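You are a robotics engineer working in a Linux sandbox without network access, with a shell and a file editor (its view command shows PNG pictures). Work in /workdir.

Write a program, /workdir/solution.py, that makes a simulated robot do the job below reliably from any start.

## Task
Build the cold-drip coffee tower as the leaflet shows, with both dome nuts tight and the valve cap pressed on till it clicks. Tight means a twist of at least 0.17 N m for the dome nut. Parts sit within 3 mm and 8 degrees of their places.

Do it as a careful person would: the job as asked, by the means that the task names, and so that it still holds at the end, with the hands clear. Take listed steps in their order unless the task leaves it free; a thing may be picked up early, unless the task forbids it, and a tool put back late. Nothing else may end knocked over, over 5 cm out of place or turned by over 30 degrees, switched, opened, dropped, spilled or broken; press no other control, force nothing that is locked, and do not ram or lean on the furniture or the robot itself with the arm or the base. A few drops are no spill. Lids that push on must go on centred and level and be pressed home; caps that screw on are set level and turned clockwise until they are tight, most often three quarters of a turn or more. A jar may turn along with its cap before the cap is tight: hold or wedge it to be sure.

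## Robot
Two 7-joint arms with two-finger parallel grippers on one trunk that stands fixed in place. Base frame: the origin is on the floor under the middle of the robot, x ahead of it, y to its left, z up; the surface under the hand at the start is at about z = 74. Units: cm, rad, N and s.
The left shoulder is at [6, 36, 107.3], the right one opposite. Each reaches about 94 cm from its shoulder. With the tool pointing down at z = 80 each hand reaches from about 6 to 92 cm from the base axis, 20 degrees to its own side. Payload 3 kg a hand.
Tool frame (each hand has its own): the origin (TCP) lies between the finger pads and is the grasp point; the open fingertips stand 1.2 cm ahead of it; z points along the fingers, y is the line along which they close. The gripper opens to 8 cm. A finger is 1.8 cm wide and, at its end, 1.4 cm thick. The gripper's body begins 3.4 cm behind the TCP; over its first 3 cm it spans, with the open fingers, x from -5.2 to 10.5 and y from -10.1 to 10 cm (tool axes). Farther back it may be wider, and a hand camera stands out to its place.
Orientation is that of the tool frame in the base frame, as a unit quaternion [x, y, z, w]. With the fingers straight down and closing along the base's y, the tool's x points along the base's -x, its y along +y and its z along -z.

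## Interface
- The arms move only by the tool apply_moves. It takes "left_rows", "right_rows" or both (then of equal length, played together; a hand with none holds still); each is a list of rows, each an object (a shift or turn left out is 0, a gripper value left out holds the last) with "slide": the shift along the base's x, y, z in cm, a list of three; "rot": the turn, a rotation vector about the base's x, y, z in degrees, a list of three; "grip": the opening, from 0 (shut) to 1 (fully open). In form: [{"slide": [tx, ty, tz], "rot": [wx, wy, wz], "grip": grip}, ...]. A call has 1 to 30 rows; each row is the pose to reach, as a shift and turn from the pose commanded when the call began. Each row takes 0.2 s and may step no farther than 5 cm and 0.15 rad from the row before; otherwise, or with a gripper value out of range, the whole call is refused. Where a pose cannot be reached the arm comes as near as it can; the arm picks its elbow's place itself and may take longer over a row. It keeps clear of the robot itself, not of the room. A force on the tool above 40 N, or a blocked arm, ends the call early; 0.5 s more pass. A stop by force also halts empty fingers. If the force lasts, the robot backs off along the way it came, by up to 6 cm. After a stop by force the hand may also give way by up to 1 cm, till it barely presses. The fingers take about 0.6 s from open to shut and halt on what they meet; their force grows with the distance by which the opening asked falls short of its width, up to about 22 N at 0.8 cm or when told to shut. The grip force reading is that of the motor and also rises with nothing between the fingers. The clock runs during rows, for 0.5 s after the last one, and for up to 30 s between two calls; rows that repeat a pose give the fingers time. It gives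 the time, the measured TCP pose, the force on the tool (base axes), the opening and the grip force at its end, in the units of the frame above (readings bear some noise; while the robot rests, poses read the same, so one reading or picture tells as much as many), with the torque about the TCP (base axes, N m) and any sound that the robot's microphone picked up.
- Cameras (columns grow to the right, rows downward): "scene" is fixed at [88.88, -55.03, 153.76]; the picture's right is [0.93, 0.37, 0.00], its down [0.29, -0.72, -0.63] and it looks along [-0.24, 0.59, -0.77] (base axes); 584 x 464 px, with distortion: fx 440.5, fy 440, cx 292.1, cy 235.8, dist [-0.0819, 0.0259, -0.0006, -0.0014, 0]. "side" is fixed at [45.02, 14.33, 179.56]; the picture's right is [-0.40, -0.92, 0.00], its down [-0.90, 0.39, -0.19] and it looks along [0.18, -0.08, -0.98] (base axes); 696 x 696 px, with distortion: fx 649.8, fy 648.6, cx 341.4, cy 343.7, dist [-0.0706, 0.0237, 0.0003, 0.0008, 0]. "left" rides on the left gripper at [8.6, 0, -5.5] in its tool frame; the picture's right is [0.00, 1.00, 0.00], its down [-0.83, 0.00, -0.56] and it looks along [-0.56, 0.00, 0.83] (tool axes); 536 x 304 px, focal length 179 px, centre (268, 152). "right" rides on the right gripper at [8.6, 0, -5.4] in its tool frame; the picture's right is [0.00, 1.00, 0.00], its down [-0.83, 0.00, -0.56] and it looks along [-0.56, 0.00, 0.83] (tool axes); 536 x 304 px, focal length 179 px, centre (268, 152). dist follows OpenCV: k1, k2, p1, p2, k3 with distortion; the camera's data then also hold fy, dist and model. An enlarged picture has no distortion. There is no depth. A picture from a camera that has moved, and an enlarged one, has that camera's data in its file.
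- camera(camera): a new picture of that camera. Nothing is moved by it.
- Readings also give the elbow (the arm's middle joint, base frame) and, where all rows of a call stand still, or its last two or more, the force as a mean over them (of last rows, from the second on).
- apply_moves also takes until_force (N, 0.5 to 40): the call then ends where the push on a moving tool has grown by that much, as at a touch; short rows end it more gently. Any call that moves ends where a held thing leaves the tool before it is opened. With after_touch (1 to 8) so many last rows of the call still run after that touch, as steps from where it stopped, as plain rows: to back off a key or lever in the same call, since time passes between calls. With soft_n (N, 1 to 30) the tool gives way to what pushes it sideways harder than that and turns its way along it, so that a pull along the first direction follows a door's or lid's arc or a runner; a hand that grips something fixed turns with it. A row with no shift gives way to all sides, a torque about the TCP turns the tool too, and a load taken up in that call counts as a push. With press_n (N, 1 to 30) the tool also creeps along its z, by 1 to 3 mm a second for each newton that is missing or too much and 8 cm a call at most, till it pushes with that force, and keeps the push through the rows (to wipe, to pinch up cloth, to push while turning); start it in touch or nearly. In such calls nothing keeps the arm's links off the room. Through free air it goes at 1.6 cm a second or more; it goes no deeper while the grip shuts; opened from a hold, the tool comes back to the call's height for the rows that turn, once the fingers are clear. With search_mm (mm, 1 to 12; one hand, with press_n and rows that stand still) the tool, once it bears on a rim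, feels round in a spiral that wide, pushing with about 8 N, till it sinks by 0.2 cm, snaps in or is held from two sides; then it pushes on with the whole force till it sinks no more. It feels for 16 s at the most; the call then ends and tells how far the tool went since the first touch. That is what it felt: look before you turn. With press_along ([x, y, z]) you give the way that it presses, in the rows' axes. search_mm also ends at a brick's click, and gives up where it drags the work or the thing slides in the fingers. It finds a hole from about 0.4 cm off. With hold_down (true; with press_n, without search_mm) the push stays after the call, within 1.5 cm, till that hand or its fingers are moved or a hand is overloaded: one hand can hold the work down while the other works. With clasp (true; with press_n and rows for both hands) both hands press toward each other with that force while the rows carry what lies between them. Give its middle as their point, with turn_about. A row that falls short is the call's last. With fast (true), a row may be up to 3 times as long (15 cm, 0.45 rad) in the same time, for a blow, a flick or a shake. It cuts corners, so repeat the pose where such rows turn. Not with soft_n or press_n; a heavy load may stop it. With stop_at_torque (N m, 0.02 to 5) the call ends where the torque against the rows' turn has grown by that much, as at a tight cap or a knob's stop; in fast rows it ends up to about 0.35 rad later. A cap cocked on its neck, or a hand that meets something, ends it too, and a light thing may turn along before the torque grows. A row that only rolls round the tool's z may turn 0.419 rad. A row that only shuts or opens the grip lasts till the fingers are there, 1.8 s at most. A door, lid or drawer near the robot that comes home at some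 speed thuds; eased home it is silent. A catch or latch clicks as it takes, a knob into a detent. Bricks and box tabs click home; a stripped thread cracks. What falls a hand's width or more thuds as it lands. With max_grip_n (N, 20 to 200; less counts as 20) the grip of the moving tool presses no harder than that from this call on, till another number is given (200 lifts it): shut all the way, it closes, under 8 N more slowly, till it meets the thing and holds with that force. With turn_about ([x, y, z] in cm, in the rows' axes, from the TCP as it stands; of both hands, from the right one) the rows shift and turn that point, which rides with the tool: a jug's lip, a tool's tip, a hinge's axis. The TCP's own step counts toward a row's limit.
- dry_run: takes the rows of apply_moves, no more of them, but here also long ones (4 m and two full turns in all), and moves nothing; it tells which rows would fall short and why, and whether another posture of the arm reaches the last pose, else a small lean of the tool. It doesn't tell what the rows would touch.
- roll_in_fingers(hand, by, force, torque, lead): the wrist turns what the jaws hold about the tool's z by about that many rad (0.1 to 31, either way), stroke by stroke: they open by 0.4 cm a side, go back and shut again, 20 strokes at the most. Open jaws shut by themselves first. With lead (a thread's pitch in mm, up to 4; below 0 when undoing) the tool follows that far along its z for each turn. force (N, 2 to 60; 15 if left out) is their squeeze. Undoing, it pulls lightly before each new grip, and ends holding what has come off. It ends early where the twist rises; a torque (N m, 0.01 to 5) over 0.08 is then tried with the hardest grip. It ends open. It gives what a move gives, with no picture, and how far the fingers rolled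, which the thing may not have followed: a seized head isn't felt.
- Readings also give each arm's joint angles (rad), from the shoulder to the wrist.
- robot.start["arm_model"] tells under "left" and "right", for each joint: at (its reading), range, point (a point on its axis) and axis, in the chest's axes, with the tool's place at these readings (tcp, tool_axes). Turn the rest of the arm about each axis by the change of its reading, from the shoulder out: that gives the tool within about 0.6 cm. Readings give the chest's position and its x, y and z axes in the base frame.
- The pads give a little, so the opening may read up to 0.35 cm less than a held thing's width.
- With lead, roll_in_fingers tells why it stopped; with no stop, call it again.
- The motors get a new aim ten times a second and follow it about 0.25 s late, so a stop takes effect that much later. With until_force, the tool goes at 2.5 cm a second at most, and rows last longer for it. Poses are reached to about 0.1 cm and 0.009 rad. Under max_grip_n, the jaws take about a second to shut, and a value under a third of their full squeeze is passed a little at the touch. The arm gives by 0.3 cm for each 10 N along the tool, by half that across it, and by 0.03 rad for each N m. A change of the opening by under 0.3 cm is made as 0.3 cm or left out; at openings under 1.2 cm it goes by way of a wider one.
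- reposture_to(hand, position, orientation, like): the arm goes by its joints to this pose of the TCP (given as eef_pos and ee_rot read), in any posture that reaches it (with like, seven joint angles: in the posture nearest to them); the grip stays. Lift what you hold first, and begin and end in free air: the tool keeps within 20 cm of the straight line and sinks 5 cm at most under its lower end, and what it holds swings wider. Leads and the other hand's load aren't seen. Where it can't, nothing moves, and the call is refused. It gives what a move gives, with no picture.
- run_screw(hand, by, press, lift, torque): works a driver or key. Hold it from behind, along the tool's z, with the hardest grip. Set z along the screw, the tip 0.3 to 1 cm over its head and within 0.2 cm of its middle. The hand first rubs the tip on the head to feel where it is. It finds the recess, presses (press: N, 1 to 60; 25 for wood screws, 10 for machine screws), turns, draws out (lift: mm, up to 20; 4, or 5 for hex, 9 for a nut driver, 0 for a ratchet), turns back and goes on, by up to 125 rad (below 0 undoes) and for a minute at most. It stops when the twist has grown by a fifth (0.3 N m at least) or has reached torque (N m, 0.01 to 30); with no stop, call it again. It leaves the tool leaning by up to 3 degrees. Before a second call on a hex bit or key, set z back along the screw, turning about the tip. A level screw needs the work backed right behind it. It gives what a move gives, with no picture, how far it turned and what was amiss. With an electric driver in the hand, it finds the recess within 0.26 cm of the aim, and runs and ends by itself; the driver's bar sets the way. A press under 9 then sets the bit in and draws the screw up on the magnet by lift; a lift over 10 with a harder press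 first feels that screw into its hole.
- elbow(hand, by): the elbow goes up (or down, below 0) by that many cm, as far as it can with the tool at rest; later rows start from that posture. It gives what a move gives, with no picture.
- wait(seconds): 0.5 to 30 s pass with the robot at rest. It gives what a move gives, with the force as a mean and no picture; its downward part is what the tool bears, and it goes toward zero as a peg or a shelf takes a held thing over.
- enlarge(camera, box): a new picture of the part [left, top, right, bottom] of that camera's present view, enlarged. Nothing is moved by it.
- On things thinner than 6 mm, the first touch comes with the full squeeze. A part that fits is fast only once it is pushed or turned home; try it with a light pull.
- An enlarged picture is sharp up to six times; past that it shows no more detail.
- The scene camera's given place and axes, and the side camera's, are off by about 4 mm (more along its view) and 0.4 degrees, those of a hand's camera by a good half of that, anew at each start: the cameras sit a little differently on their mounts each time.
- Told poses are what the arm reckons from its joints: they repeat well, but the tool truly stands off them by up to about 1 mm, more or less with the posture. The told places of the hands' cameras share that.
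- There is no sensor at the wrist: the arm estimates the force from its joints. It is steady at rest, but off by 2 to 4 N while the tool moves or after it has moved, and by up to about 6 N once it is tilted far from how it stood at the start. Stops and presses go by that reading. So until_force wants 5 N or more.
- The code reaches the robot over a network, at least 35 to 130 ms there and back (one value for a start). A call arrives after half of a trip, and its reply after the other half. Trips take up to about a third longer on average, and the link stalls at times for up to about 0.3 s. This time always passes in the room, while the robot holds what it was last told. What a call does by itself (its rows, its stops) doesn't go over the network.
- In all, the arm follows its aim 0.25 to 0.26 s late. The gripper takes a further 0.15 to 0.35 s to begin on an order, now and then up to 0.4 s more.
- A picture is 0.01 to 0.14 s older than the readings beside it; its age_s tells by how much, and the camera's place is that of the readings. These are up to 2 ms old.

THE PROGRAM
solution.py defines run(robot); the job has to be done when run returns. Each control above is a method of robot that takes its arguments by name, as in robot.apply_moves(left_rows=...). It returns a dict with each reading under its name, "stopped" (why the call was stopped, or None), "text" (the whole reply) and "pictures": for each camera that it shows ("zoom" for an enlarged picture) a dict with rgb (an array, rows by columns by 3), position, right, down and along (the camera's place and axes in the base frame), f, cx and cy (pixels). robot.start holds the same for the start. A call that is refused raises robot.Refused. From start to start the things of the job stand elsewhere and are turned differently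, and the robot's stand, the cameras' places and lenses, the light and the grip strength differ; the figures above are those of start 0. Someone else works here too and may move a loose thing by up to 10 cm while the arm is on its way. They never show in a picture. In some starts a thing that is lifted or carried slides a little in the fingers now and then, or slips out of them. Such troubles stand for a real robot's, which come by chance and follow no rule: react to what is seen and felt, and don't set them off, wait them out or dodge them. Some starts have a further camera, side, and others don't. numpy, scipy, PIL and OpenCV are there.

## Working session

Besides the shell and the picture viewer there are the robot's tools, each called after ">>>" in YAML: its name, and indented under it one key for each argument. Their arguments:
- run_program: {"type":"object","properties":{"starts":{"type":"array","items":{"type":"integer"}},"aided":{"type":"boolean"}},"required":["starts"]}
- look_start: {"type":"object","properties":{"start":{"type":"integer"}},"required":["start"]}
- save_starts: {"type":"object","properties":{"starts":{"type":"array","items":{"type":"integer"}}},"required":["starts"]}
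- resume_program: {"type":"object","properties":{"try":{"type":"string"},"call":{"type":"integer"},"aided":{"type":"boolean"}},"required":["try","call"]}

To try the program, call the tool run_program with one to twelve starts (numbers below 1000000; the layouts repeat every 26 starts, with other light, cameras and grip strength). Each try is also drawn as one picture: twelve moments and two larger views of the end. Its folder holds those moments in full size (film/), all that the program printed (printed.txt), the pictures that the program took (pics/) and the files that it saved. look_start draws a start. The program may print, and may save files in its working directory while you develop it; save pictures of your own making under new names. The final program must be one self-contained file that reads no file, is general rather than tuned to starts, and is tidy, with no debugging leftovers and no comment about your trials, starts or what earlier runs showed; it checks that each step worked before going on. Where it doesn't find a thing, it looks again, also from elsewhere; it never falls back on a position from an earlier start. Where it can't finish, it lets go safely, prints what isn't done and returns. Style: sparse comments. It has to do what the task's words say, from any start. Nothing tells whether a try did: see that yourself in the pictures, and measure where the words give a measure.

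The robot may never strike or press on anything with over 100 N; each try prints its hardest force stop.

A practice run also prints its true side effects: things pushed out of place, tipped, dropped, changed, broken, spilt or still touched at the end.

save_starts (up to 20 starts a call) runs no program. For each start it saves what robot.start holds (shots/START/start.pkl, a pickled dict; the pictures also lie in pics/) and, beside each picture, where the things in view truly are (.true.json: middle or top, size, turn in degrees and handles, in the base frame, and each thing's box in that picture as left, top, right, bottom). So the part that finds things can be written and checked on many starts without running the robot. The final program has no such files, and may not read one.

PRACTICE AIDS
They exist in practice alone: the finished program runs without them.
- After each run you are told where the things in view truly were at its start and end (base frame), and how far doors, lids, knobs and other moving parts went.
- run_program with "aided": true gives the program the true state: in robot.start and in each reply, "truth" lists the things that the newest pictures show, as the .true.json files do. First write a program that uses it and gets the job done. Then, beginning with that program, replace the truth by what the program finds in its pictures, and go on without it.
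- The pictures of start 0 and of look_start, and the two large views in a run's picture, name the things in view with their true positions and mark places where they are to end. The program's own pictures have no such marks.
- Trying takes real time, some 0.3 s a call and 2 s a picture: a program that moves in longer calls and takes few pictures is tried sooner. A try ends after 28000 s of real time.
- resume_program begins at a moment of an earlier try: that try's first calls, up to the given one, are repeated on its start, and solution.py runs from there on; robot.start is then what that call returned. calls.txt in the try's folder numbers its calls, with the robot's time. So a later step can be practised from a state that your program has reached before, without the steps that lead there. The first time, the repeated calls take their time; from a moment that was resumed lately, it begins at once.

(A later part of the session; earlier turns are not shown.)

```bash
cd /workdir && cat dev/p9_build.py
```

```text
# ---------------------------------------------------------------- building

HOVER = 2.2
TIGHT = 0.19
AWKWARD = 8
ATTEMPTS = 6
RETRY_SHIFTS = np.array([(0, 0, 0), (0, 0, 0), (0.17, 0, 0), (-0.17, 0, 0), (0, 0.17, 0), (0, -0.17, 0)])


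class Builder(World):
    def __init__(self, robot):
        super().__init__(robot)
        self.tried, self.doubts = [], []

    def place_of(self, step):
        kind, side, z = STEPS[step]
        return Body(kind, self.tower[0].T @ pose((side * POST_X, 0, z)))

    def parents(self, step):
        return [self.tower[k] for k in PARENTS[step]]

    def mouth(self, step, body):
        """Where a member of the tower takes the part of that step."""
        place = self.place_of(step)
        x = POST_X * round(carry(inverse(body.T), place.T[:3, 3])[0] / POST_X) * (body.width > POST_X)
        return np.r_[carry(body.T, (x, 0, 3.0 if place.kind == 'needle' else body.height))[:2], place.T[2, 3]]

    def seat_of(self, step, end):
        """The planned end pose, brought onto the parts that take it as they now stand."""
        kind, parents = STEPS[step][0], self.parents(step)
        mouths = [self.mouth(step, body) for body in parents[:2 if kind == 'shelf' else 1]]
        line = mouths[0] - mouths[1] if kind == 'shelf' else parents[0].T[:3, 0]
        turn = 0 if kind in ROUND else (np.degrees(np.arctan2(line[1], line[0])) - yaw_of(end) + 45) % 90 - 45
        return pose(np.mean(mouths, 0), spin(Z, turn) @ end[:3, :3])

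    def goal(self, step, scene, tower):
        place, grip = self.place_of(step), GRIPS[STEPS[step][0]]
        site = self.rig.arms, place.at(shifted(place.T, grip.drop * Z)), scene, grip.depth + HOVER - grip.drop, retreat(place)
        if place.kind != 'nut':
            return Site(*site)
        posts = [body for body in tower if body.kind == 'upper post']
        return NutSite(sorted(posts, key=lambda post: post is not tower[PARENTS[step][0]]), *site)

    def at_seat(self, part, within=1.5):
        return together(part, self.place_of(len(self.tower) - 1), within)

    def plan(self, step, tower, loose):
        """The part that is best taken for a step, its ways to its place, and that place."""
        parts, options = [part for part in loose if part.kind == STEPS[step][0]], []
        for part in [part for part in parts if together(part, self.place_of(step))] or parts:
            rest = [body for body in loose if body is not part]
            scene = Scene(tower + rest + self.fixtures, clutter=self.clutter)
            goal = self.goal(step, scene, tower)
            if part.kind == 'nut' and together(part, goal.part):
                part.T = pose(part.T[:3, 3], goal.part.T[:3, :3])
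                return part, transfers(goal, goal), goal
            blocked = any(covers(body, part) or goal.part.distance(body.skin()).min() < 0 for body in rest)
            options.append((part, [] if blocked else transfers(Site(self.rig.arms, part, scene), goal), goal))
        if not options:
            raise Trouble(f'no {STEPS[step][0]} is found')
        return min(options, key=lambda option: (price(option[1]), -option[0].centre[2]))

    def prospects(self):
        """The loose parts with their places, and the cost of bringing them there when their turn comes."""
        tower, loose, found = list(self.tower), list(self.loose), []
        for step in range(len(tower) - 1, len(STEPS)):
            if any(part.kind == STEPS[step][0] for part in loose):
                part, ways, goal = self.plan(step, tower, loose)
                loose.remove(part)
                found.append((part, goal, price(ways)))
            tower.append(self.place_of(step))
        return found

    def spots(self, part, leaning, shunned):
        """Poses in which the part could be put down for a while, the handiest first, each with the pose
        that it settles in."""
        for holder in self.fixtures:
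            for x in (4.6, -4.6) if part.kind in VESSELS and holder.kind == 'holder' else ():
                if all(body.distance(carry(holder.T, (x, 0, 6))) > 3.3 for body in self.bodies(part, holder)):
                    yield (holder.T @ pose((x, 0, 0.9)),) * 2
        grid = np.stack(np.meshgrid(np.arange(36, 90), np.arange(-52, 53), TABLE + 1.0, indexing='ij'), -1)[:, :, 0]
        inside = np.apply_along_axis(lambda point: cv2.pointPolygonTest(self.area, point[:2], True), 2, grid)
        gaps = [body.distance(grid + rise * Z) for body in self.bodies(part) for rise in (0, 2)]
        gaps += [body.distance(grid) - 8 for body in shunned]
        room = np.float32(np.min(gaps + [Scene([], clutter=self.clutter).room(grid) + 1, inside + 1.5], 0))
        effort = np.hypot(grid[..., 0] - 56, grid[..., 1] / 2) / 4
        for rest, settled in staging_rests(part, leaning):
            found = []
            for yaw in range(0, 360 if any(rest) else 1 if part.kind in ROUND else 180, 45):
                poses = [resting(part.kind, (*tilts, 0), yaw).T for tilts in (rest, settled)]
                outline = cv2.convexHull(np.int32(np.round(part.at(poses[0]).skin()[:, 1::-1]) + 12))
                gap = cv2.erode(room, cv2.fillConvexPoly(np.zeros((25, 25), np.uint8), outline, 1))
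                cost = np.where(gap > 0.8, effort - np.minimum(gap, 6), np.inf)
                for _ in range(10 if rest == settled else 4):
                    if np.isfinite(cost.min()):
                        spot = grid.reshape(-1, 3)[cost.argmin()]
                        found.append((cost.min(), tuple(shifted(T, spot * (1, 1, 0)) for T in poses)))
                        cost[np.linalg.norm(grid - spot, axis=2) < 11] = np.inf
            yield from (poses for _, poses in sorted(found, key=lambda pair: pair[0]))

    def stage(self, part, goal, now, shunned=()):
        """Puts a part down where it is easier to bring to its goal from, if there is such a place."""
        if self.at_seat(part) or any(covers(body, part) for body in self.loose if body is not part):
            return False
        arms, scene = self.rig.arms, Scene(self.bodies(part), clutter=self.clutter)
        source, best, stuck = Site(arms, part, scene), (np.inf, None), now > 1.5 * AWKWARD
        for T, settled in self.spots(part, stuck, shunned):
            ways = transfers(source, Site(arms, part.at(T), scene), (6, 9, 9, 0)[:3 + stuck])
            if price(ways) < min(best[0], now - 1):
                onward = transfers(Site(arms, part.at(settled), goal.scene), goal, (6, 0))
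                best = min(best, (max(price(ways), price(onward)), ways), key=lambda pair: pair[0])
            if best[0] < (9 if stuck else 5.5):
                break
        if best[0] >= now - 1:
            return False
        way = self.choose(best[1])
        self.pick(part, way)
        self.put_down(way.hand, way.end)
        self.tried = []
        if part.worth == np.inf:
            self.survey()
        return True

    def make_room(self, part, place):
        """Moves aside the nearest thing that may be in the way of a part or of its place."""
        def distance(entry):
            return min(body.distance(entry[0].skin()).min() for body in (part, place))

        near = [entry for entry in self.prospects() if entry[0] is not part and distance(entry) < 8]
        return any(self.stage(body, goal, np.inf, (part, place)) for body, goal, _ in sorted(near, key=distance))

    def choose(self, ways):
        """The best way, counting against it those like it that have just failed."""
        way = min(ways, key=lambda way: way.cost + sum(1 + 2 * (way.number == old.number)
                                                       for old in self.tried if old.hand == way.hand))
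        self.tried.append(way)
        return way

    def grasp(self, part, way):
        rig, hand, grip = self.rig, way.hand, GRIPS[part.kind]
        balls, part.worth = hand_balls(grip.width + grip.gap), np.inf

        def short_by(distance):
            T = part.T @ way.hold
            lowest = np.min(carry(T, balls[:, :3])[:, 2] - balls[:, 3])
            return backed(shifted(T, max(TABLE + 0.05 - lowest, 0) * Z), distance)

        self.travel(hand, short_by(BACK_OFF), grip.width + grip.gap)
        for _ in range(3):
            seen = part.at(part.T)
            if refit(seen, rig.watch(hand, part.skin()), self.bodies(part), 0.7) < (0.22 if part.ringed else 0.45):
                raise Trouble(f'the {part.kind} is no longer where it was')
            moved, part.T = np.abs(seen.skin() - part.skin()).max(), seen.T
            rig.settle(hand, short_by(BACK_OFF if moved > 0.5 else BACK_OFF - 1))
            if moved <= 0.5:
                break
        if rig.feel(hand, short_by(0.3), 10, 0.5):
            raise Trouble(f'the hand met something on its way to the {part.kind}')
        rig.settle(hand, short_by(0))
        hold = inverse(part.T) @ rig.tool(hand)
        if not -0.65 < rig.jaws(hand, 0) - grip.width < 0.15:
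            raise Trouble(f'the {part.kind} is not in the fingers')
        self.loose.remove(part)
        self.held[hand], self.grasped = (part, hold), hold

    def pick(self, part, way):
        self.grasp(part, way)
        if self.at_seat(part):
            rise = GRIPS[part.kind].depth + HOVER
        else:
            rise, part.origin = LIFT, part.T
        self.rig.move(way.hand, shifted(self.rig.tool(way.hand), rise * Z), step=1.5)
        self.look_at_held(way.hand)

    def look_at_held(self, hand):
        self.track_held(hand, self.rig.watch(hand, self.in_hands()[0].skin()))

    def release(self, hand):
        rig, (part, hold) = self.rig, self.held.pop(hand)
        part.T, part.worth = rig.tool(hand) @ inverse(hold), 0
        self.loose.append(part)
        self.withdraw(hand, GRIPS[part.kind].width + GRIPS[part.kind].gap, retreat(part))

    def withdraw(self, hand, opening, by=BACK_OFF):
        if self.rig.gripping(hand):
            self.rig.jaws(hand, opening)
        self.rig.move(hand, backed(self.rig.tool(hand), by), step=1.5)

    def workable(self, hand, T, rise):
        """Whether the hand can still bring a part to that pose after the part has swung in the fingers."""
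        rig, hold = self.rig, self.held[hand][1]
        if np.degrees(np.linalg.norm(difference(hold, self.grasped)[1])) < 6:
            return True
        cost, _ = rig.arms[hand].rate((T @ hold)[None], self.scene(hand), rig.width(hand), rise, 0, -0.2, False)
        return np.isfinite(cost[0])

    def landing(self, hand, end):
        """The pose nearest to the wanted one in which the held part can be put down."""
        part, hold = self.held[hand]
        poses = [shifted(T, max(TABLE - part.at(T).skin()[:, 2].min(), 0) * Z)
                 for T in end @ between(hold, self.grasped, np.linspace(0, 1, 5)) @ inverse(hold)]
        return next((T for T in poses if self.workable(hand, T, LIFT)), poses[-1])

    def put_down(self, hand, wanted):
        rig, part = self.rig, self.held[hand][0]
        self.travel(hand, shifted(self.landing(hand, wanted), LIFT * Z) @ self.held[hand][1])
        with suppress(Trouble):
            self.look_at_held(hand)
        end = self.landing(hand, wanted)
        deepest = part.at(end).skin()[:, 2].min() - TABLE + 1.2
        for shift in RETRY_SHIFTS[1:]:
            rig.settle(hand, shifted(end, shift + (LIFT - 1) * Z) @ self.held[hand][1])
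            if not rig.feel(hand, shifted(end, shift - deepest * Z) @ self.held[hand][1], 6):
                raise Trouble(f'nothing bears the {part.kind}')
            if self.in_hands()[0].T[2, 3] - end[2, 3] < 0.8:
                break
        self.release(hand)
        worth = refit(part, rig.watch(hand, part.skin()), self.bodies(part))
        part.worth = worth if worth > 0.7 and is_borne(part, self.bodies(part)) else np.inf
        self.park(hand)

    def aim(self, hand, step, end):
        """Looks at the held part together with what takes it, and gives its end pose."""
        part, parents = self.in_hands()[0], self.parents(step)
        points = np.vstack([body.skin() for body in parents])
        views = self.rig.watch(hand, np.vstack([part.skin(), points[np.linalg.norm(points - end[:3, 3], axis=1) < 11]]))
        self.track_held(hand, views)
        if part.kind != 'shelf':
            self.track(parents, views)
        return self.seat_of(step, end)

    def stands(self, hand, end):
        """Whether the held post has gone onto its peg, and not swung or slid past it."""
        self.look_at_held(hand)
        off = self.in_hands()[0].T[:3, 3] - end[:3, 3]
        return np.hypot(*off[:2]) < 0.7 and off[2] < 0.8

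    def insert(self, hand, step, end):
        """Brings the held part into its seat."""
        rig, part, grip = self.rig, self.held[hand][0], GRIPS[STEPS[step][0]]

        def over(height, shift=0):
            if not self.workable(hand, shifted(end, grip.drop * Z), grip.depth + HOVER - grip.drop):
                raise Trouble(f'the {part.kind} has swung too far in the fingers')
            return shifted(end, height * Z + shift) @ self.held[hand][1]

        def seated():
            return abs(self.in_hands()[0].T[2, 3] - end[2, 3] - grip.drop - grip.stand / 2) < 0.35 + grip.stand / 2

        end = self.seat_of(step, end)
        self.travel(hand, over(grip.depth + HOVER))
        self.track_base(hand)
        end = self.aim(hand, step, end)
        for shift in RETRY_SHIFTS:
            rig.move(hand, over(grip.depth + 1.0), step=1.2)
            end = self.aim(hand, step, end)
            rig.settle(hand, over(grip.depth + 0.45, shift))
            if part.kind == 'lid':
                if rig.feel(hand, over(grip.depth - 1.0, shift), 7):
                    continue
                self.look_at_held(hand)
                if angle(part.T[:3, 2], Z) > 4:
                    continue
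                needle, tank = self.parents(step)
                end, needle.T = pose(self.mouth(step, tank), end[:3, :3]), leanings(needle)[0]
                rig.settle(hand, over(grip.depth - 1.2))
            met = rig.feel(hand, over(grip.drop or -0.8, shift), 8)
            if met and not seated() and part.width < 1.5:
                rig.feel_round(hand)
            if seated() and (met or grip.drop) and ('post' not in part.kind or self.stands(hand, end)):
                return end
        rig.move(hand, over(grip.depth + HOVER), step=1.2)
        raise Trouble(f'the {part.kind} does not go into its seat')

    def steady(self, hand, post, hold):
        """Takes hold of a post from the side and brings it upright and square."""
        rig, step = self.rig, self.tower.index(post) - 1
        self.travel(hand, backed(post.T @ hold, BACK_OFF), 3.6)
        self.track_base(hand)
        self.track([post], rig.watch(hand, post.skin()))
        place = self.place_of(step).T
        square = place @ pose(R=spin(Z, 90 * round((yaw_of(post.T) - yaw_of(place)) / 90)))
        T = pose((post.T @ hold)[:3, 3], (square @ hold)[:3, :3])
        rig.settle(hand, backed(T, BACK_OFF - 1))
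        if rig.feel(hand, T, 10, 0.5) or not 1.7 < rig.jaws(hand, 0) < 2.3:
            raise Trouble('the post is not in the fingers')
        rig.settle(hand, shifted(square @ hold, (rig.tool(hand) - square @ hold)[2, 3] * Z))
        post.T = square

    def lean(self):
        """The motion by which the tower's frame is seen to have tipped to one side, if it has."""
        base, wood = self.tower[0].T, ('shelf', 'lower post', 'upper post')
        solids = tuple(replace(s, x=side * POST_X, z0=s.z0 + z, z1=s.z1 + z, holes=())
                       for kind, side, z in STEPS[:len(self.tower) - 1] if kind in wood for s in SHAPES[kind][:1])
        frame, pivot = Body('frame', base, solids), carry(base, 2.8 * Z)
        guesses = [turned(base, spin(base[:3, 0], lean), pivot) for lean in (3, -3, 6, -6)]
        motions = motions_at(pivot, [2 * base[:3, 0], 0.5 * Z], [0.05 * X, 0.05 * Y, 0.03 * Z])
        others = [body for body in self.bodies() if body.kind not in wood]
        share = best_fit(frame, guesses, self.rig.watch('left', frame.skin()), others, motions, 0.3)
        return frame.T @ inverse(base) if share > 0.35 and angle(frame.T[:3, 2], Z) > 1.3 else None

    def keep_upright(self):
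        """The posts have enough play for the tower to stay leaning once it is nudged. Sets it straight if so."""
        frame, posts = self.tower[3:], [body for body in self.tower if body.kind == 'upper post']
        lean = self.lean() if posts else None
        if lean is not None:
            upright = [body.T for body in frame]
            try:
                for body in frame:
                    body.T = lean @ body.T
                _, hand, post, hold = min(((cost, hand, post, hold) for hand, post in product(HANDS, posts) for cost, hold, _
                                           in side_holds(self.rig.arms[hand], post, self.scene(hand))), key=lambda way: way[0])
                self.steady(hand, post, hold)
            finally:
                for body, T in zip(frame, upright):
                    body.T = T
            self.withdraw(hand, 3.6)
            self.park(hand)

    def free_turn(self, hand, seated, axis, way):
        """How many degrees the hand can turn round the nut, anticlockwise (1) or clockwise (-1)."""
        path = np.array([turned(seated, spin(Z, way * turn), axis) for turn in range(5, 171, 5)])
        scene = self.scene(hand)
        scene.balls[:, 3] -= 0.4
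        ease, gap = self.rig.arms[hand].sweep(self.rig.joints(hand), path, scene, hand_balls(3.7))
        return 5 * int(np.cumprod((ease > 0) & (gap > 0.1)).sum())

    def tighten(self, hand, end, post_held):
        """Turns the nut down in strokes, till one after the other is stopped at once by its twist. A post that
        is not held would turn along: then the strokes are short, and press on it."""
        rig, start, (nut, hold) = self.rig, self.rig.tool(hand), self.held[hand]
        axis, lowest = (start @ inverse(hold))[:3, 3], min((end @ hold)[2, 3] - start[2, 3], 0)
        span, press = (170, {}) if post_held else (75, {'press_n': 11, 'press_along': [0, 0, -1]})
        forth = min(self.free_turn(hand, shifted(start, lowest * Z), axis, -1), span)
        back = min(self.free_turn(hand, shifted(start, lowest * Z), axis, 1), span - forth)
        if back + forth < 45:
            raise Trouble('there is no room to turn the nut')
        nut.T, nut.worth, at, total, firm = end, 0, 0.0, 0.0, 0
        self.loose.append(self.held.pop(hand)[0])

        def sweep(to, opening=None, step=7.0, **options):
            turns = np.r_[[at] * 3 * ('press_n' in options), np.linspace(at, to, int(abs(to - at) / step) + 2)[1:]]
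            sunk = np.maximum(-0.05 - (total + (opening is None) * (at - turns)) / 3600, lowest)
            path = np.array([shifted(turned(start, spin(Z, turn), axis), z * Z) for turn, z in zip(turns, sunk)])
            stopped = rig.play({hand: path}, opening, **options)
            return stopped, to + np.degrees(difference(path[-1], rig.tool(hand))[1][2])

        while total < 8.5 * 360 and (firm < 3 or total < 5 * 360):
            stopped, reached = sweep(8 - forth, stop_at_torque=TIGHT, **press)
            firm = firm + 1 if stopped and at - reached < 40 else 0
            total, at = total + max(at - reached, 30), reached
            rig.jaws(hand, 3.7)
            at = sweep(back, 3.7)[1]
            if not 2.25 < rig.jaws(hand, 0) < 2.7:
                raise Trouble('the nut is not in the fingers')
        sweep(back - 37, step=3.0)
        self.withdraw(hand, 3.7, retreat(nut))

    def clicked(self, part):
        return part.kind == 'cap' and 'snap' in self.rig.sounds and self.at_seat(part)

    def has_caught(self, part):
        """Whether a part would take others along if it were lifted off its seat again."""
        return self.clicked(part) or part.kind == 'nut' and self.at_seat(part, 0.95)

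    def press_cap(self, hand, end):
        for force in (14, 20, 26):
            if not self.clicked(self.in_hands()[0]):
                self.rig.feel(hand, shifted(end, -1.0 * Z) @ self.held[hand][1], force, 0.2)
        if not self.clicked(self.in_hands()[0]):
            raise Trouble('the cap did not click')

    def inspect(self, hand, part, end):
        """Looks at a part in its seat, from elsewhere if need be. Tells whether it is seen, and whether it sits right."""
        turns = [2 * X, 2 * Y] + ([] if part.kind in ROUND else [2 * Z])
        motions, views = motions_at(end[:3, 3], turns, [0.08 * X, 0.08 * Y, 0.25 * Z]), []
        for vantage in [None] + vantages(self.rig.arms[hand], part.centre, 20, self.scene(hand), 2):
            if vantage is not None:
                self.travel(hand, vantage)
            points, part.T = part.at(end).skin(), end
            views += [self.rig.look(hand, points)] if views else self.rig.watch(hand, points)
            seen = best_fit(part, leanings(part), views, self.bodies(part), motions, 0.4) > part.fair_share
            off, lean = part.T[:3, 3] - end[:3, 3], angle(part.T[:3, 2], Z) / (2 if part.kind == 'needle' else 1)
            if seen and abs(off[2]) < 0.3 and np.hypot(*off[:2]) < 0.5 and lean < 5:
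                return True, True
        return seen, False

    def verify(self, hand, part, end):
        """Takes a part that was felt to go home as built in, unless it is seen to sit badly or to lie elsewhere."""
        seen, sits = self.inspect(hand, part, end)
        if seen and not sits and len(self.tried) < 2 and part.kind not in ('filter', 'nut', 'cap'):
            raise Trouble(f'the {part.kind} does not sit in its place')
        if not seen:
            part.T, part.worth = end, np.inf
            self.park(hand)
            self.survey()
            if part in self.loose and not self.at_seat(part):
                raise Trouble(f'the {part.kind} is not in its place')
        if not sits:
            self.doubts.append(len(self.tower))
        part.T = pose(np.r_[part.T[:2, 3], end[2, 3]], part.T[:3, :3]) if sits else end
        (self.loose if part in self.loose else self.missing).remove(part)
        self.tower.append(part)

    def leaves_room(self, helper, T, part, way):
        """Whether the part can be picked up while the helping hand is at that pose."""
        arms = self.rig.arms
        scene = Scene(self.bodies(part), arms[helper].all_balls(arms[helper].posture(T[None])[0], 3.2))
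        return arms[way.hand].rate((part.T @ way.hold)[None], scene, 4.0, LIFT, BACK_OFF)[0][0] < way.cost + 1

    def screw_on(self, step, part, way, goal):
        hand, helper, own = way.hand, other(way.hand), self.parents(step)[0]
        post, hold = goal.steady[hand, way.number]
        if self.at_seat(part):
            self.steady(helper, post, hold)
            self.grasp(part, way)
            end = self.seat_of(step, way.end)
        elif len(self.tried) < 2 and self.leaves_room(helper, post.T @ hold, part, way):
            self.steady(helper, post, hold)
            self.pick(part, way)
            end = self.insert(hand, step, way.end)
        else:
            self.pick(part, way)
            self.travel(hand, self.rig.arms[hand].home)
            self.steady(helper, post, hold)
            end = self.insert(hand, step, way.end)
        self.tighten(hand, end, post is own)
        self.withdraw(helper, 3.6)
        self.park(helper)
        return end

    def set_on(self, step, part, way):
        rig, hand = self.rig, way.hand
        if self.clicked(part):
            return self.seat_of(step, way.end)
        if part.kind == 'shelf':
            self.travel(hand, shifted(way.end, (GRIPS['shelf'].depth + HOVER) * Z) @ way.hold)
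            self.track_base(hand)
            self.track(self.parents(step), rig.watch(hand, np.vstack([post.skin() for post in self.parents(step)])))
        self.pick(part, way)
        end = self.insert(hand, step, way.end)
        if part.kind == 'cap':
            self.press_cap(hand, end)
        self.release(hand)
        return end

    def do_step(self, step):
        part, ways, goal = self.plan(step, self.tower, self.loose)
        for _ in range(3):
            if price(ways) <= AWKWARD:
                break
            if not self.stage(part, goal, price(ways)) and (ways or not self.make_room(part, goal.part)):
                break
            part, ways, goal = self.plan(step, self.tower, self.loose)
        if not ways:
            part.worth = np.inf
            raise Trouble(f'no way is found to bring the {part.kind} to its place')
        way = self.choose(ways)
        end = self.screw_on(step, part, way, goal) if part.kind == 'nut' else self.set_on(step, part, way)
        self.verify(way.hand, part, end)
        self.tried = []
        self.park(way.hand)

    def let_go(self):
        """Puts back what is held and takes both hands out of the way."""
        rig = self.rig
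        for hand, (part, hold) in list(self.held.items()):
            part.T = rig.tool(hand) @ inverse(hold)
            if rig.width(hand) < 0.3 or rig.has_dropped(hand):
                self.missing.append(self.held.pop(hand)[0])
            elif self.has_caught(part):
                self.release(hand)
            elif self.at_seat(part, GRIPS[part.kind].depth + 1):
                rise = STEPS[len(self.tower) - 1][2] + TABLE + GRIPS[part.kind].depth + HOVER - part.T[2, 3]
                rig.move(hand, shifted(rig.tool(hand), rise * Z), step=1.2)
        for hand in sorted(HANDS, key=lambda hand: hand in self.held):
            if hand in self.held:
                self.put_down(hand, self.held[hand][0].origin)
            elif not rig.parked(hand):
                self.withdraw(hand, rig.width(hand) + 1.2)
            self.park(hand)

    def carry_on(self, failures):
        if self.tower:
            self.let_go()
        self.survey(max(failures - 1, 0))
        self.keep_upright()
        pending = [entry for entry in self.prospects() if entry[2] > AWKWARD]
        while len(self.tower) <= len(STEPS):
            pending = [entry for entry in pending if entry[0] in self.loose and not self.stage(*entry)]
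            self.do_step(len(self.tower) - 1)
            self.keep_upright()

    def build(self):
        failures = Counter()
        while len(self.tower) <= len(STEPS) and failures[len(self.tower)] < ATTEMPTS:
            try:
                self.carry_on(failures[len(self.tower)])
            except Exception as trouble:
                print('Trouble:', trouble)
                failures[len(self.tower)] += 1
        for _ in range(3):
            with suppress(Exception):
                self.let_go()
        for number, (kind, _, _) in enumerate(STEPS, 1):
            if number >= len(self.tower):
                print(f'Not done: step {number}, the {kind}.')
            elif number in self.doubts:
                print(f'Step {number}: the {kind} was felt to go home, but not seen to sit right.')


def staging_rests(part, leaning):
    """Roll and pitch at which a part may be let go on the table, each with those that it settles at."""
    if part.height > 8:
        return [((0, pitch),) * 2 for pitch in LYING[part.kind]]
    tilts = [(12, 0), (22, 0)] if part.kind == 'shelf' else [(0, 22), (0, 42)] if part.height < 5 else []
    return [(tilt, (0, 0)) for tilt in [(0, 0)] + (tilts if leaning else [])]


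def covers(upper, lower):
    """Whether a thing lies on another."""
    if upper.kind == lower.kind == 'shelf':
        return upper.distance(lower.skin() + 1.2 * Z).min() < -0.3
    return upper.centre[2] > lower.centre[2] + 0.6 and lower.distance(upper.skin() - 0.6 * Z).min() < -0.3


def run(robot):
    Builder(robot).build()
```

```bash
cd /workdir && grep -n "" runs/031_start86/calls.txt | sed -n '868,895p' | cut -c1-260; ls runs/031_start86/pics | tail -60 | tr '\n' ' '; sed -n 1,60p dev/p7_rig.py
```

```text
868:868 1270.4 s enlarge
869:869 1270.5 s enlarge
870:870 1271.4 s apply_moves
871:871 1272.2 s apply_moves
872:872 1273.0 s apply_moves
873:873 1275.6 s apply_moves
874:874 1276.8 s apply_moves
875:875 1278.7 s apply_moves
876:876 1280.7 s apply_moves
877:877 1282.5 s apply_moves
878:878 1284.3 s apply_moves
879:879 1284.5 s enlarge
880:880 1285.5 s apply_moves
881:881 1285.6 s enlarge
882:882 1286.5 s apply_moves
883:883 1287.3 s apply_moves
884:884 1288.1 s apply_moves
885:885 1289.7 s apply_moves
886:886 1296.0 s apply_moves
887:887 1299.1 s apply_moves
888:888 1299.2 s camera
889:889 1300.8 s apply_moves
890:890 1303.4 s apply_moves
891:891 1309.1 s apply_moves
892:892 1310.3 s apply_moves
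893:893 1312.3 s apply_moves
894:894 1316.3 s apply_moves
895:895 1318.0 s apply_moves
966_left.json 966_left.png 967_zoom.json 967_zoom.png 968_zoom.json 968_zoom.png 969_zoom.json 969_zoom.png 970_zoom.json 970_zoom.png 971_right.json 971_right.png 972_zoom.json 972_zoom.png 973_zoom.json 973_zoom.png 974_zoom.json 974_zoom.png 975_zoom.json 975_zoom.png 977_left.json 977_left.png 978_zoom.json 978_zoom.png 979_zoom.json 979_zoom.png 980_zoom.json 980_zoom.png 981_zoom.json 981_zoom.png 982_right.json 982_right.png 983_zoom.json 983_zoom.png 984_zoom.json 984_zoom.png 985_zoom.json 985_zoom.png 986_zoom.json 986_zoom.png 988_left.json 988_left.png 989_zoom.json 989_zoom.png 990_zoom.json 990_zoom.png 991_zoom.json 991_zoom.png 992_zoom.json 992_zoom.png 993_right.json 993_right.png 994_zoom.json 994_zoom.png 995_zoom.json 995_zoom.png 996_zoom.json 996_zoom.png 997_zoom.json 997_zoom.png 

# ---------------------------------------------------------------- the robot

class Rig:
    """The robot's readings, moves and pictures."""

    def __init__(self, robot):
        self.robot, self.now, self.sounds = robot, dict(robot.start), ''
        self.arms = {hand: Arm(robot.start, hand) for hand in HANDS}
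        self.mounts = {hand: np.eye(4) for hand in HANDS}
        self.lenses = {hand: View(self.call('camera', camera=hand)['pictures'][hand]) for hand in HANDS}
        self.cameras = {hand: inverse(self.tool(hand)) @ self.lenses[hand].told for hand in HANDS}

    def call(self, name, **arguments):
        try:
            reply = getattr(self.robot, name)(**arguments)
        except self.robot.Refused as refusal:
            raise Trouble(f'{name} was refused: {refusal}')
        self.now.update(reply)
        self.sounds += str(reply.get('heard', ''))
        return reply

    def tool(self, hand):
        return pose(self.now[hand + '_eef_pos'], Rotation.from_quat(self.now[hand + '_ee_rot']).as_matrix())

    def joints(self, hand):
        return np.array(self.now[hand + '_joint angles'])

    def width(self, hand):
        return self.now[hand + '_gripper_width']

    def gripping(self, hand):
        return self.now[hand + '_finger_force'] > 5

    def parked(self, hand):
        return np.linalg.norm(difference(self.tool(hand), self.arms[hand].home)[0]) < 0.5

    def has_dropped(self, hand):
        return f'({hand} hand): the held thing left' in str(self.now.get('stopped'))

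    def play(self, paths, opening=None, **options):
        """Leads each hand along its poses. Tells whether a touch or twist that was asked for ended it."""
        grip = {} if opening is None else {'grip': min(opening / 8, 1.0)}
        for first in range(0, max(map(len, paths.values())), 30):
            rows = {hand + '_rows': [
                {'slide': shift.tolist(), 'rot': np.degrees(turn).tolist(), **grip}
                for shift, turn in zip(*difference(self.tool(hand), path[first:first + 30]))]
                for hand, path in paths.items()}
            stopped = self.call('apply_moves', **rows, **options)['stopped']
            if stopped and options and 'asked' in stopped:
                return True
            if stopped:
                raise Trouble(stopped)
        return False

    def move(self, hand, T, opening=None, step=4.5):
        self.play({hand: densely(self.tool(hand), [T], step, eased=True)}, opening)
        if np.linalg.norm(difference(self.tool(hand), T)[0]) > 1.5:
            raise Trouble(f'the {hand} hand fell short')
```

```bash
cd /workdir && sed -n 60,131p dev/p7_rig.py; cat dev/p2_parts.py
```

```text
            raise Trouble(f'the {hand} hand fell short')

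    def move_both(self, goals):
        count = max(len(densely(self.tool(hand), [T], 4.5, eased=True)) for hand, T in goals.items())
        share = np.arange(1, count + 1) / count
        self.play({hand: between(self.tool(hand), T, share ** 2 * (3 - 2 * share)) for hand, T in goals.items()})

    def settle(self, hand, T):
        for _ in range(3):
            shift, turn = difference(self.tool(hand), T)
            if np.linalg.norm(shift) > 0.05 or np.linalg.norm(turn) > 0.005:
                self.move(hand, T, step=1.5)

    def feel(self, hand, T, force, step=0.3):
        """Goes slowly toward the pose. Tells whether something was met on the way."""
        return self.play({hand: densely(self.tool(hand), [T], step)}, until_force=force)

    def feel_round(self, hand):
        """Searches, pressing down, for the hole beside which the held part has landed."""
        self.call('apply_moves', **{hand + '_rows': [{}, {}]}, press_n=8, press_along=[0, 0, -1], search_mm=4)

    def jaws(self, hand, opening):
        self.call('apply_moves', **{hand + '_rows': [{'grip': min(opening / 8, 1.0)}]})
        return self.width(hand)

    def reposture(self, hand):
        arm = self.arms[hand]
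        self.call('reposture_to', hand=hand, position=arm.home[:3, 3].tolist(), like=arm.home_joints.tolist(),
                  orientation=Rotation.from_matrix(arm.home[:3, :3]).as_quat().tolist())

    def enlarge(self, hand, box):
        return self.call('enlarge', camera=hand, box=[float(edge) for edge in box])['pictures']['zoom']

    def view(self, hand, picture):
        return View(picture, self.mounts[hand], [hand_body(self.tool(h), self.width(h), h != hand) for h in HANDS])

    def lens(self, hand):
        self.lenses[hand].T = self.tool(hand) @ self.cameras[hand]
        return self.lenses[hand]

    def sees(self, hand, points):
        return self.lens(hand).shows(self.lens(hand).project(points)).mean() > 0.6

    def look(self, hand, points):
        """An enlarged view that takes in the points, as far as the camera does."""
        lens = self.lens(hand)
        uv, margin = lens.project(points), 1.2 * min(lens.scale(points.mean(0)), 20)
        box = np.r_[np.clip(uv.min(0) - margin, 0, lens.size - 40), np.clip(uv.max(0) + margin, 40, lens.size)]
        return self.view(hand, self.enlarge(hand, box))

    def uncover(self, hand, points):
        """Opens or closes the fingers of a resting hand where they hide the points from its camera."""
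        def hidden(opening):
            return hand_body(self.tool(hand), opening, False).hides(self.lens(hand).eye, points, 0.15).mean()

        best = min((8.0, 1.3), key=hidden)
        if self.parked(hand) and not self.gripping(hand) and hidden(best) < hidden(self.width(hand)) - 0.15:
            self.jaws(hand, best)

    def watch(self, hand, points):
        """Views of the points from the working hand and, less sure of its own place, from the other one."""
        views, idle = [self.look(hand, points)], other(hand)
        if self.sees(idle, points):
            self.uncover(idle, points)
            views.append(self.look(idle, points))
            views[1].slack = motions_at(views[1].eye, shifts=[0.15 * X, 0.15 * Y, 0.03 * Z])
        return views

    def panorama(self, hand):
        wide = self.call('camera', camera=hand)['pictures'][hand]
        tiles = [self.enlarge(hand, (u, v, u + 178, v + 101)) for u in (90, 268) for v in (0, 101)]
        return self.view(hand, mosaic(wide, tiles))


# ---------------------------------------------------------------- the kit

POST_X = 6.8
NOZZLE = (disc(0.35, 0, 0.8, 'brass', 'o'), disc(1.35, 1.15, 2.6, 'brass', 'bs'))
SHAPES = {
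    'base': (block(9.5, 5, 0.08, 2.8, 'white', holes=(disc(3.05, 2.3, 2.8, '', 't'),)),
             block(0.5, 0.5, 2.8, 4.2, 'brass', x=POST_X), block(0.5, 0.5, 2.8, 4.2, 'brass', x=-POST_X)),
    'flask': (disc(2.9, 0.1, 5.6, 'glass', 'bs'), disc(2.92, 4.4, 4.9, 'green', 'tb'),
              disc(2.35, 5.6, 7.8, 'glass', 't')),
    'funnel': (disc(1.95, 0, 0.2, 'white', '', holes=(disc(0.45, 0, 0.2, '', 't'),)),
               disc(2.6, 0.85, 1.62, 'white', 'o', holes=(disc(2.3, 0.85, 1.62, '', ''),))),
    'lower post': (block(1, 1, 0.08, 11.0, 'dark'), block(0.5, 0.5, 11.0, 13.7, 'dark', 'ts')),
    'shelf': (block(8.5, 2.8, 0, 1.2, 'dark', r=0.9, holes=(
        disc(1.46, 0, 1.2, ''), block(0.62, 0.62, 0, 1.2, '', x=POST_X), block(0.62, 0.62, 0, 1.2, '', x=-POST_X))),),
    'glass': NOZZLE + (disc(2.6, 2.6, 8.4, 'glass'), disc(2.62, 6.95, 7.4, 'red', 'tb')),
    'filter': (disc(2.2, 0, 0.6, 'grain', 'o'), disc(0.3, 0.6, 3.1, 'white', ''), disc(0.68, 3.1, 4.42, 'black', 'o')),
    'sieve': (disc(2.2, 0, 0.6, 'white', ''), disc(2.75, 0.6, 1.46, 'white', holes=(disc(2.45, 0.8, 1.46, '', 't'),))),
    'upper post': (block(1, 1, 0.08, 10.0, 'dark'), block(0.5, 0.5, 10.0, 11.0, 'dark', 'ts'),
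                   disc(0.25, 11.0, 12.2, 'brass', 'ts')),
    'nut': (disc(1.22, 0.04, 1.33, 'brass', 'o'), disc(0.9, 1.33, 1.55, 'brass', 'o'), disc(0.4, 1.55, 1.8, 'brass', '')),
    'tank': NOZZLE + (disc(2.9, 2.6, 9.6, 'glass'), disc(2.92, 8.0, 8.5, 'blue', 'tb')),
    'needle': (disc(0.36, 0.6, 5.8, 'brass', 's'), disc(0.57, 5.9, 10.5, 'brass', 'o'),
               disc(0.45, 10.5, 10.8, 'brass', 't'), disc(0.15, 0, 0.6, 'brass', 'b')),
    'lid': (disc(2.52, 0, 0.7, 'dark', 'o', holes=(disc(0.68, 0, 0.7, '', ''),)),
            disc(2.9, 0.7, 1.6, 'dark', holes=(disc(0.68, 0.7, 1.6, '', 't'),))),
    'cap': (disc(1.2, 0, 1.8, 'black'),),
    'holder': (block(8.5, 3.5, 0, 3.5, 'oak', holes=(disc(1.45, 0, 3.5, '', 't', x=4.6),
                                                     disc(1.45, 0, 3.5, '', 't', x=-4.6))),),
    'rest': (block(0.5, 7.85, 0, 1.4, 'oak', x=4.1), block(0.5, 7.85, 0, 1.4, 'oak', x=-4.1),
             block(3.6, 0.8, 0, 0.6, 'oak')),
    'rack': (block(11.3, 3.2, 0, 1.0, 'oak'), block(2.1, 3.2, 1.0, 3.5, 'oak', x=9.2),
             *(block(0.5, 0.5, 1.0, 2.4, '', '', x=x) for x in (-9.2, -4.6, 0.0, 4.6))),
    'leaflet': (block(14.85, 21, 0, 0.1, 'white', 't'), block(9, 19, -12, -0.2, '', '')),
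}
RACKED = (('lower post', -9.2, 1.0), ('lower post', -4.6, 1.0), ('upper post', 0.0, 1.0),
          ('upper post', 4.6, 1.0), ('needle', 9.3, 0.4))
SHAPES['full rack'] = SHAPES['rack'][:2] + tuple(replace(s, x=x, z0=max(s.z0 + z, 1.0), z1=s.z1 + z + 0.1)
                                                 for kind, x, z in RACKED for s in SHAPES[kind])
ROUND = ('flask', 'funnel', 'glass', 'filter', 'sieve', 'nut', 'tank', 'needle', 'lid', 'cap')
VESSELS = ('glass', 'tank')
RINGS = ('green', 'blue', 'red')


@dataclass(frozen=True)
class Grip:
    """How a part is held, how far it goes into its seat, and how far above that it is let go."""
    width: float
    heights: tuple
    depth: float
    gap: float = 1.6
    offsets: tuple = (0,)
    drop: float = 0.0
    stand: float = 0.0


GRIPS = {
    'flask': Grip(5.8, (5.0, 5.6, 3.5), 1.2), 'funnel': Grip(5.2, (1.6, 1.9), 0.8),
    'lower post': Grip(2.0, (10.6, 8.0), 1.5, 1.0), 'shelf': Grip(5.6, (1.45, 1.7, 2.0), 2.7, 0.9, (0, 3, -3, 6, -6)),
    'glass': Grip(5.2, (6.8, 7.6, 3.8), 2.6), 'filter': Grip(1.36, (4.7, 5.0), 3.4, 0.9, drop=2.1),
    'sieve': Grip(5.5, (1.55, 1.85), 0.6), 'upper post': Grip(2.0, (9.5, 7.0), 1.5, 1.0),
    'nut': Grip(2.5, (1.62, 1.78), 1.0, 1.2, stand=0.65), 'tank': Grip(5.8, (8.0, 8.8, 3.8), 2.6),
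    'needle': Grip(1.2, (10.2, 8.5), 8.4, 1.2), 'lid': Grip(5.8, (1.95, 2.15), 3.1),
    'cap': Grip(2.4, (1.45, 1.75), 1.0, stand=0.6),
}
# The leaflet's steps: each part with its place over the base, along it and above the table.
STEPS = (('flask', 0, 2.3), ('funnel', 0, 9.3), ('lower post', 1, 2.8), ('lower post', -1, 2.8),
         ('shelf', 0, 13.8), ('glass', 0, 12.4), ('filter', 0, 15.45), ('sieve', 0, 20.2),
         ('upper post', 1, 15.0), ('upper post', -1, 15.0), ('shelf', 0, 25.0), ('nut', 1, 26.2),
         ('nut', -1, 26.2), ('tank', 0, 23.6), ('needle', 0, 24.8), ('lid', 0, 32.5), ('cap', 0, 34.6))
# What each step's part is set on, counted from the base as 0.
PARENTS = ((0,), (1,), (0,), (0,), (3, 4), (5,), (6,), (6,), (5,), (5,), (9, 10), (9,), (10,), (11,), (14,),
           (15, 14), (15,))


def together(one, another, within=1.5):
    return np.linalg.norm(one.centre - another.centre) < within


class Body:
    """A thing with its pose, and the pose from which it was last picked up. Its worth is the merit
    that it had when it was found: 0 where it is known by touch, and infinite where it is in doubt."""

    def __init__(self, kind, T=None, solids=None):
        self.kind, self.T, self.origin, self.worth = kind, T, T, 0.95
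        self.solids = solids or SHAPES[kind]
        self.height = max(s.z1 for s in self.solids)
        self.width = max(np.hypot(abs(s.x) + s.a - s.r, abs(s.y) + s.b - s.r) + s.r for s in self.solids)
        self.radius = np.hypot(self.width, self.height / 2)
        self.ringed = any(s.tone in RINGS for s in self.solids)

    def at(self, T):
        return Body(self.kind, T, self.solids)

    @property
    def centre(self):
        return self.T[:3, 3] + self.T[:3, 2] * self.height / 2

    @property
    def fair_share(self):
        """The least share of its edges that pictures bear out where the body truly is."""
        return 0.3 if any(s.tone in ('glass', 'grain') for s in self.solids) else 0.42

    def distance(self, points):
        local = (points - self.T[:3, 3]) @ self.T[:3, :3]
        return np.min([solid.distance(local) for solid in self.solids], 0)

    def skin(self):
        return np.vstack([carry(self.T, np.insert(s.rim(1.5)[0][::2 if s.r == s.a else 1], 2, z, 1))
                          for s in self.solids for z in np.linspace(s.z0, s.z1, 2 + int((s.z1 - s.z0) / 2.5))])

    def hull(self, solid, step=2.0, grow=0.0):
        xy, normal = solid.rim(step)
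        if not solid.r:
            xy, normal = np.array(list(product((1, -1), (1, -1)))), 0
            xy = xy * (solid.a + grow, solid.b + grow) + (solid.x, solid.y)
        return carry(self.T, [[*p, z] for p in xy + grow * normal for z in (solid.z0, solid.z1)])

    def hides(self, eye, points, grow=-0.04, end=1.0, glass=False):
        hit, middle = np.zeros(len(points), bool), self.centre - eye
        near = np.square(unit(points - eye) @ middle) > middle @ middle - (self.radius + 0.5) ** 2
        if near.any():
            back = inverse(self.T)
            for solid in self.solids:
                if glass or not solid.clear:
                    hit[near] |= solid.blocks(carry(back, eye), (points[near] - eye) @ self.T[:3, :3], grow, end)
        return hit

    def edges(self, eye, step):
        """The edges seen from the eye: points, outward directions, tones, and which lie on the outline."""
        local, found = carry(inverse(self.T), eye), []

        def add(s, points, along, middle):
            out = unit(np.cross(along, points - local))
            out *= np.sign(np.sum(out * (points - middle), 1, keepdims=True) + 1e-9)
            found.append((points, out, np.full(len(points), s.tone, 'U5'), np.full(len(points), s.edges == 'o')))

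        for s in self.solids + tuple(hole for s in self.solids for hole in s.holes):
            middle, (xy, normal) = np.array([s.x, s.y, (s.z0 + s.z1) / 2]), s.rim(step)
            for letter, z in (('t', s.z1), ('b', s.z0)):
                if letter in s.edges or s.edges == 'o':
                    add(s, np.c_[xy, np.full(len(xy), z)], np.c_[-normal[:, 1], normal[:, 0], 0 * xy[:, 0]], middle)
            if ('s' in s.edges or s.edges == 'o') and s.r in (0, s.a):
                feet = np.array(list(product((s.a, -s.a), (s.b, -s.b))))
                if s.r:
                    to = local[:2] - middle[:2]
                    phi = np.arctan2(to[1], to[0]) + np.array([1, -1]) * np.arccos(s.r / max(s.r, np.hypot(*to)))
                    feet = s.r * np.c_[np.cos(phi), np.sin(phi)]
                seen = (s.z1 - s.z0) * max(np.sin(np.radians(angle(local - middle, Z))), 0.2)
                zs = np.linspace(s.z0, s.z1, 2 * int(np.ceil(seen / step)) + 1)[1::2]
                add(s, np.array([[x + s.x, y + s.y, z] for x, y in feet for z in zs]), Z, middle)
        points, out, tone, smooth = (np.concatenate(part) for part in zip(*found))
        points, out = carry(self.T, points), out @ self.T[:3, :3].T
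        outline = ~self.hides(eye, points + 0.05 * out, 0, np.inf, glass=True)
        keep = (outline | ~smooth) & ~self.hides(eye, points)
        return points[keep], out[keep], tone[keep], outline[keep]
```

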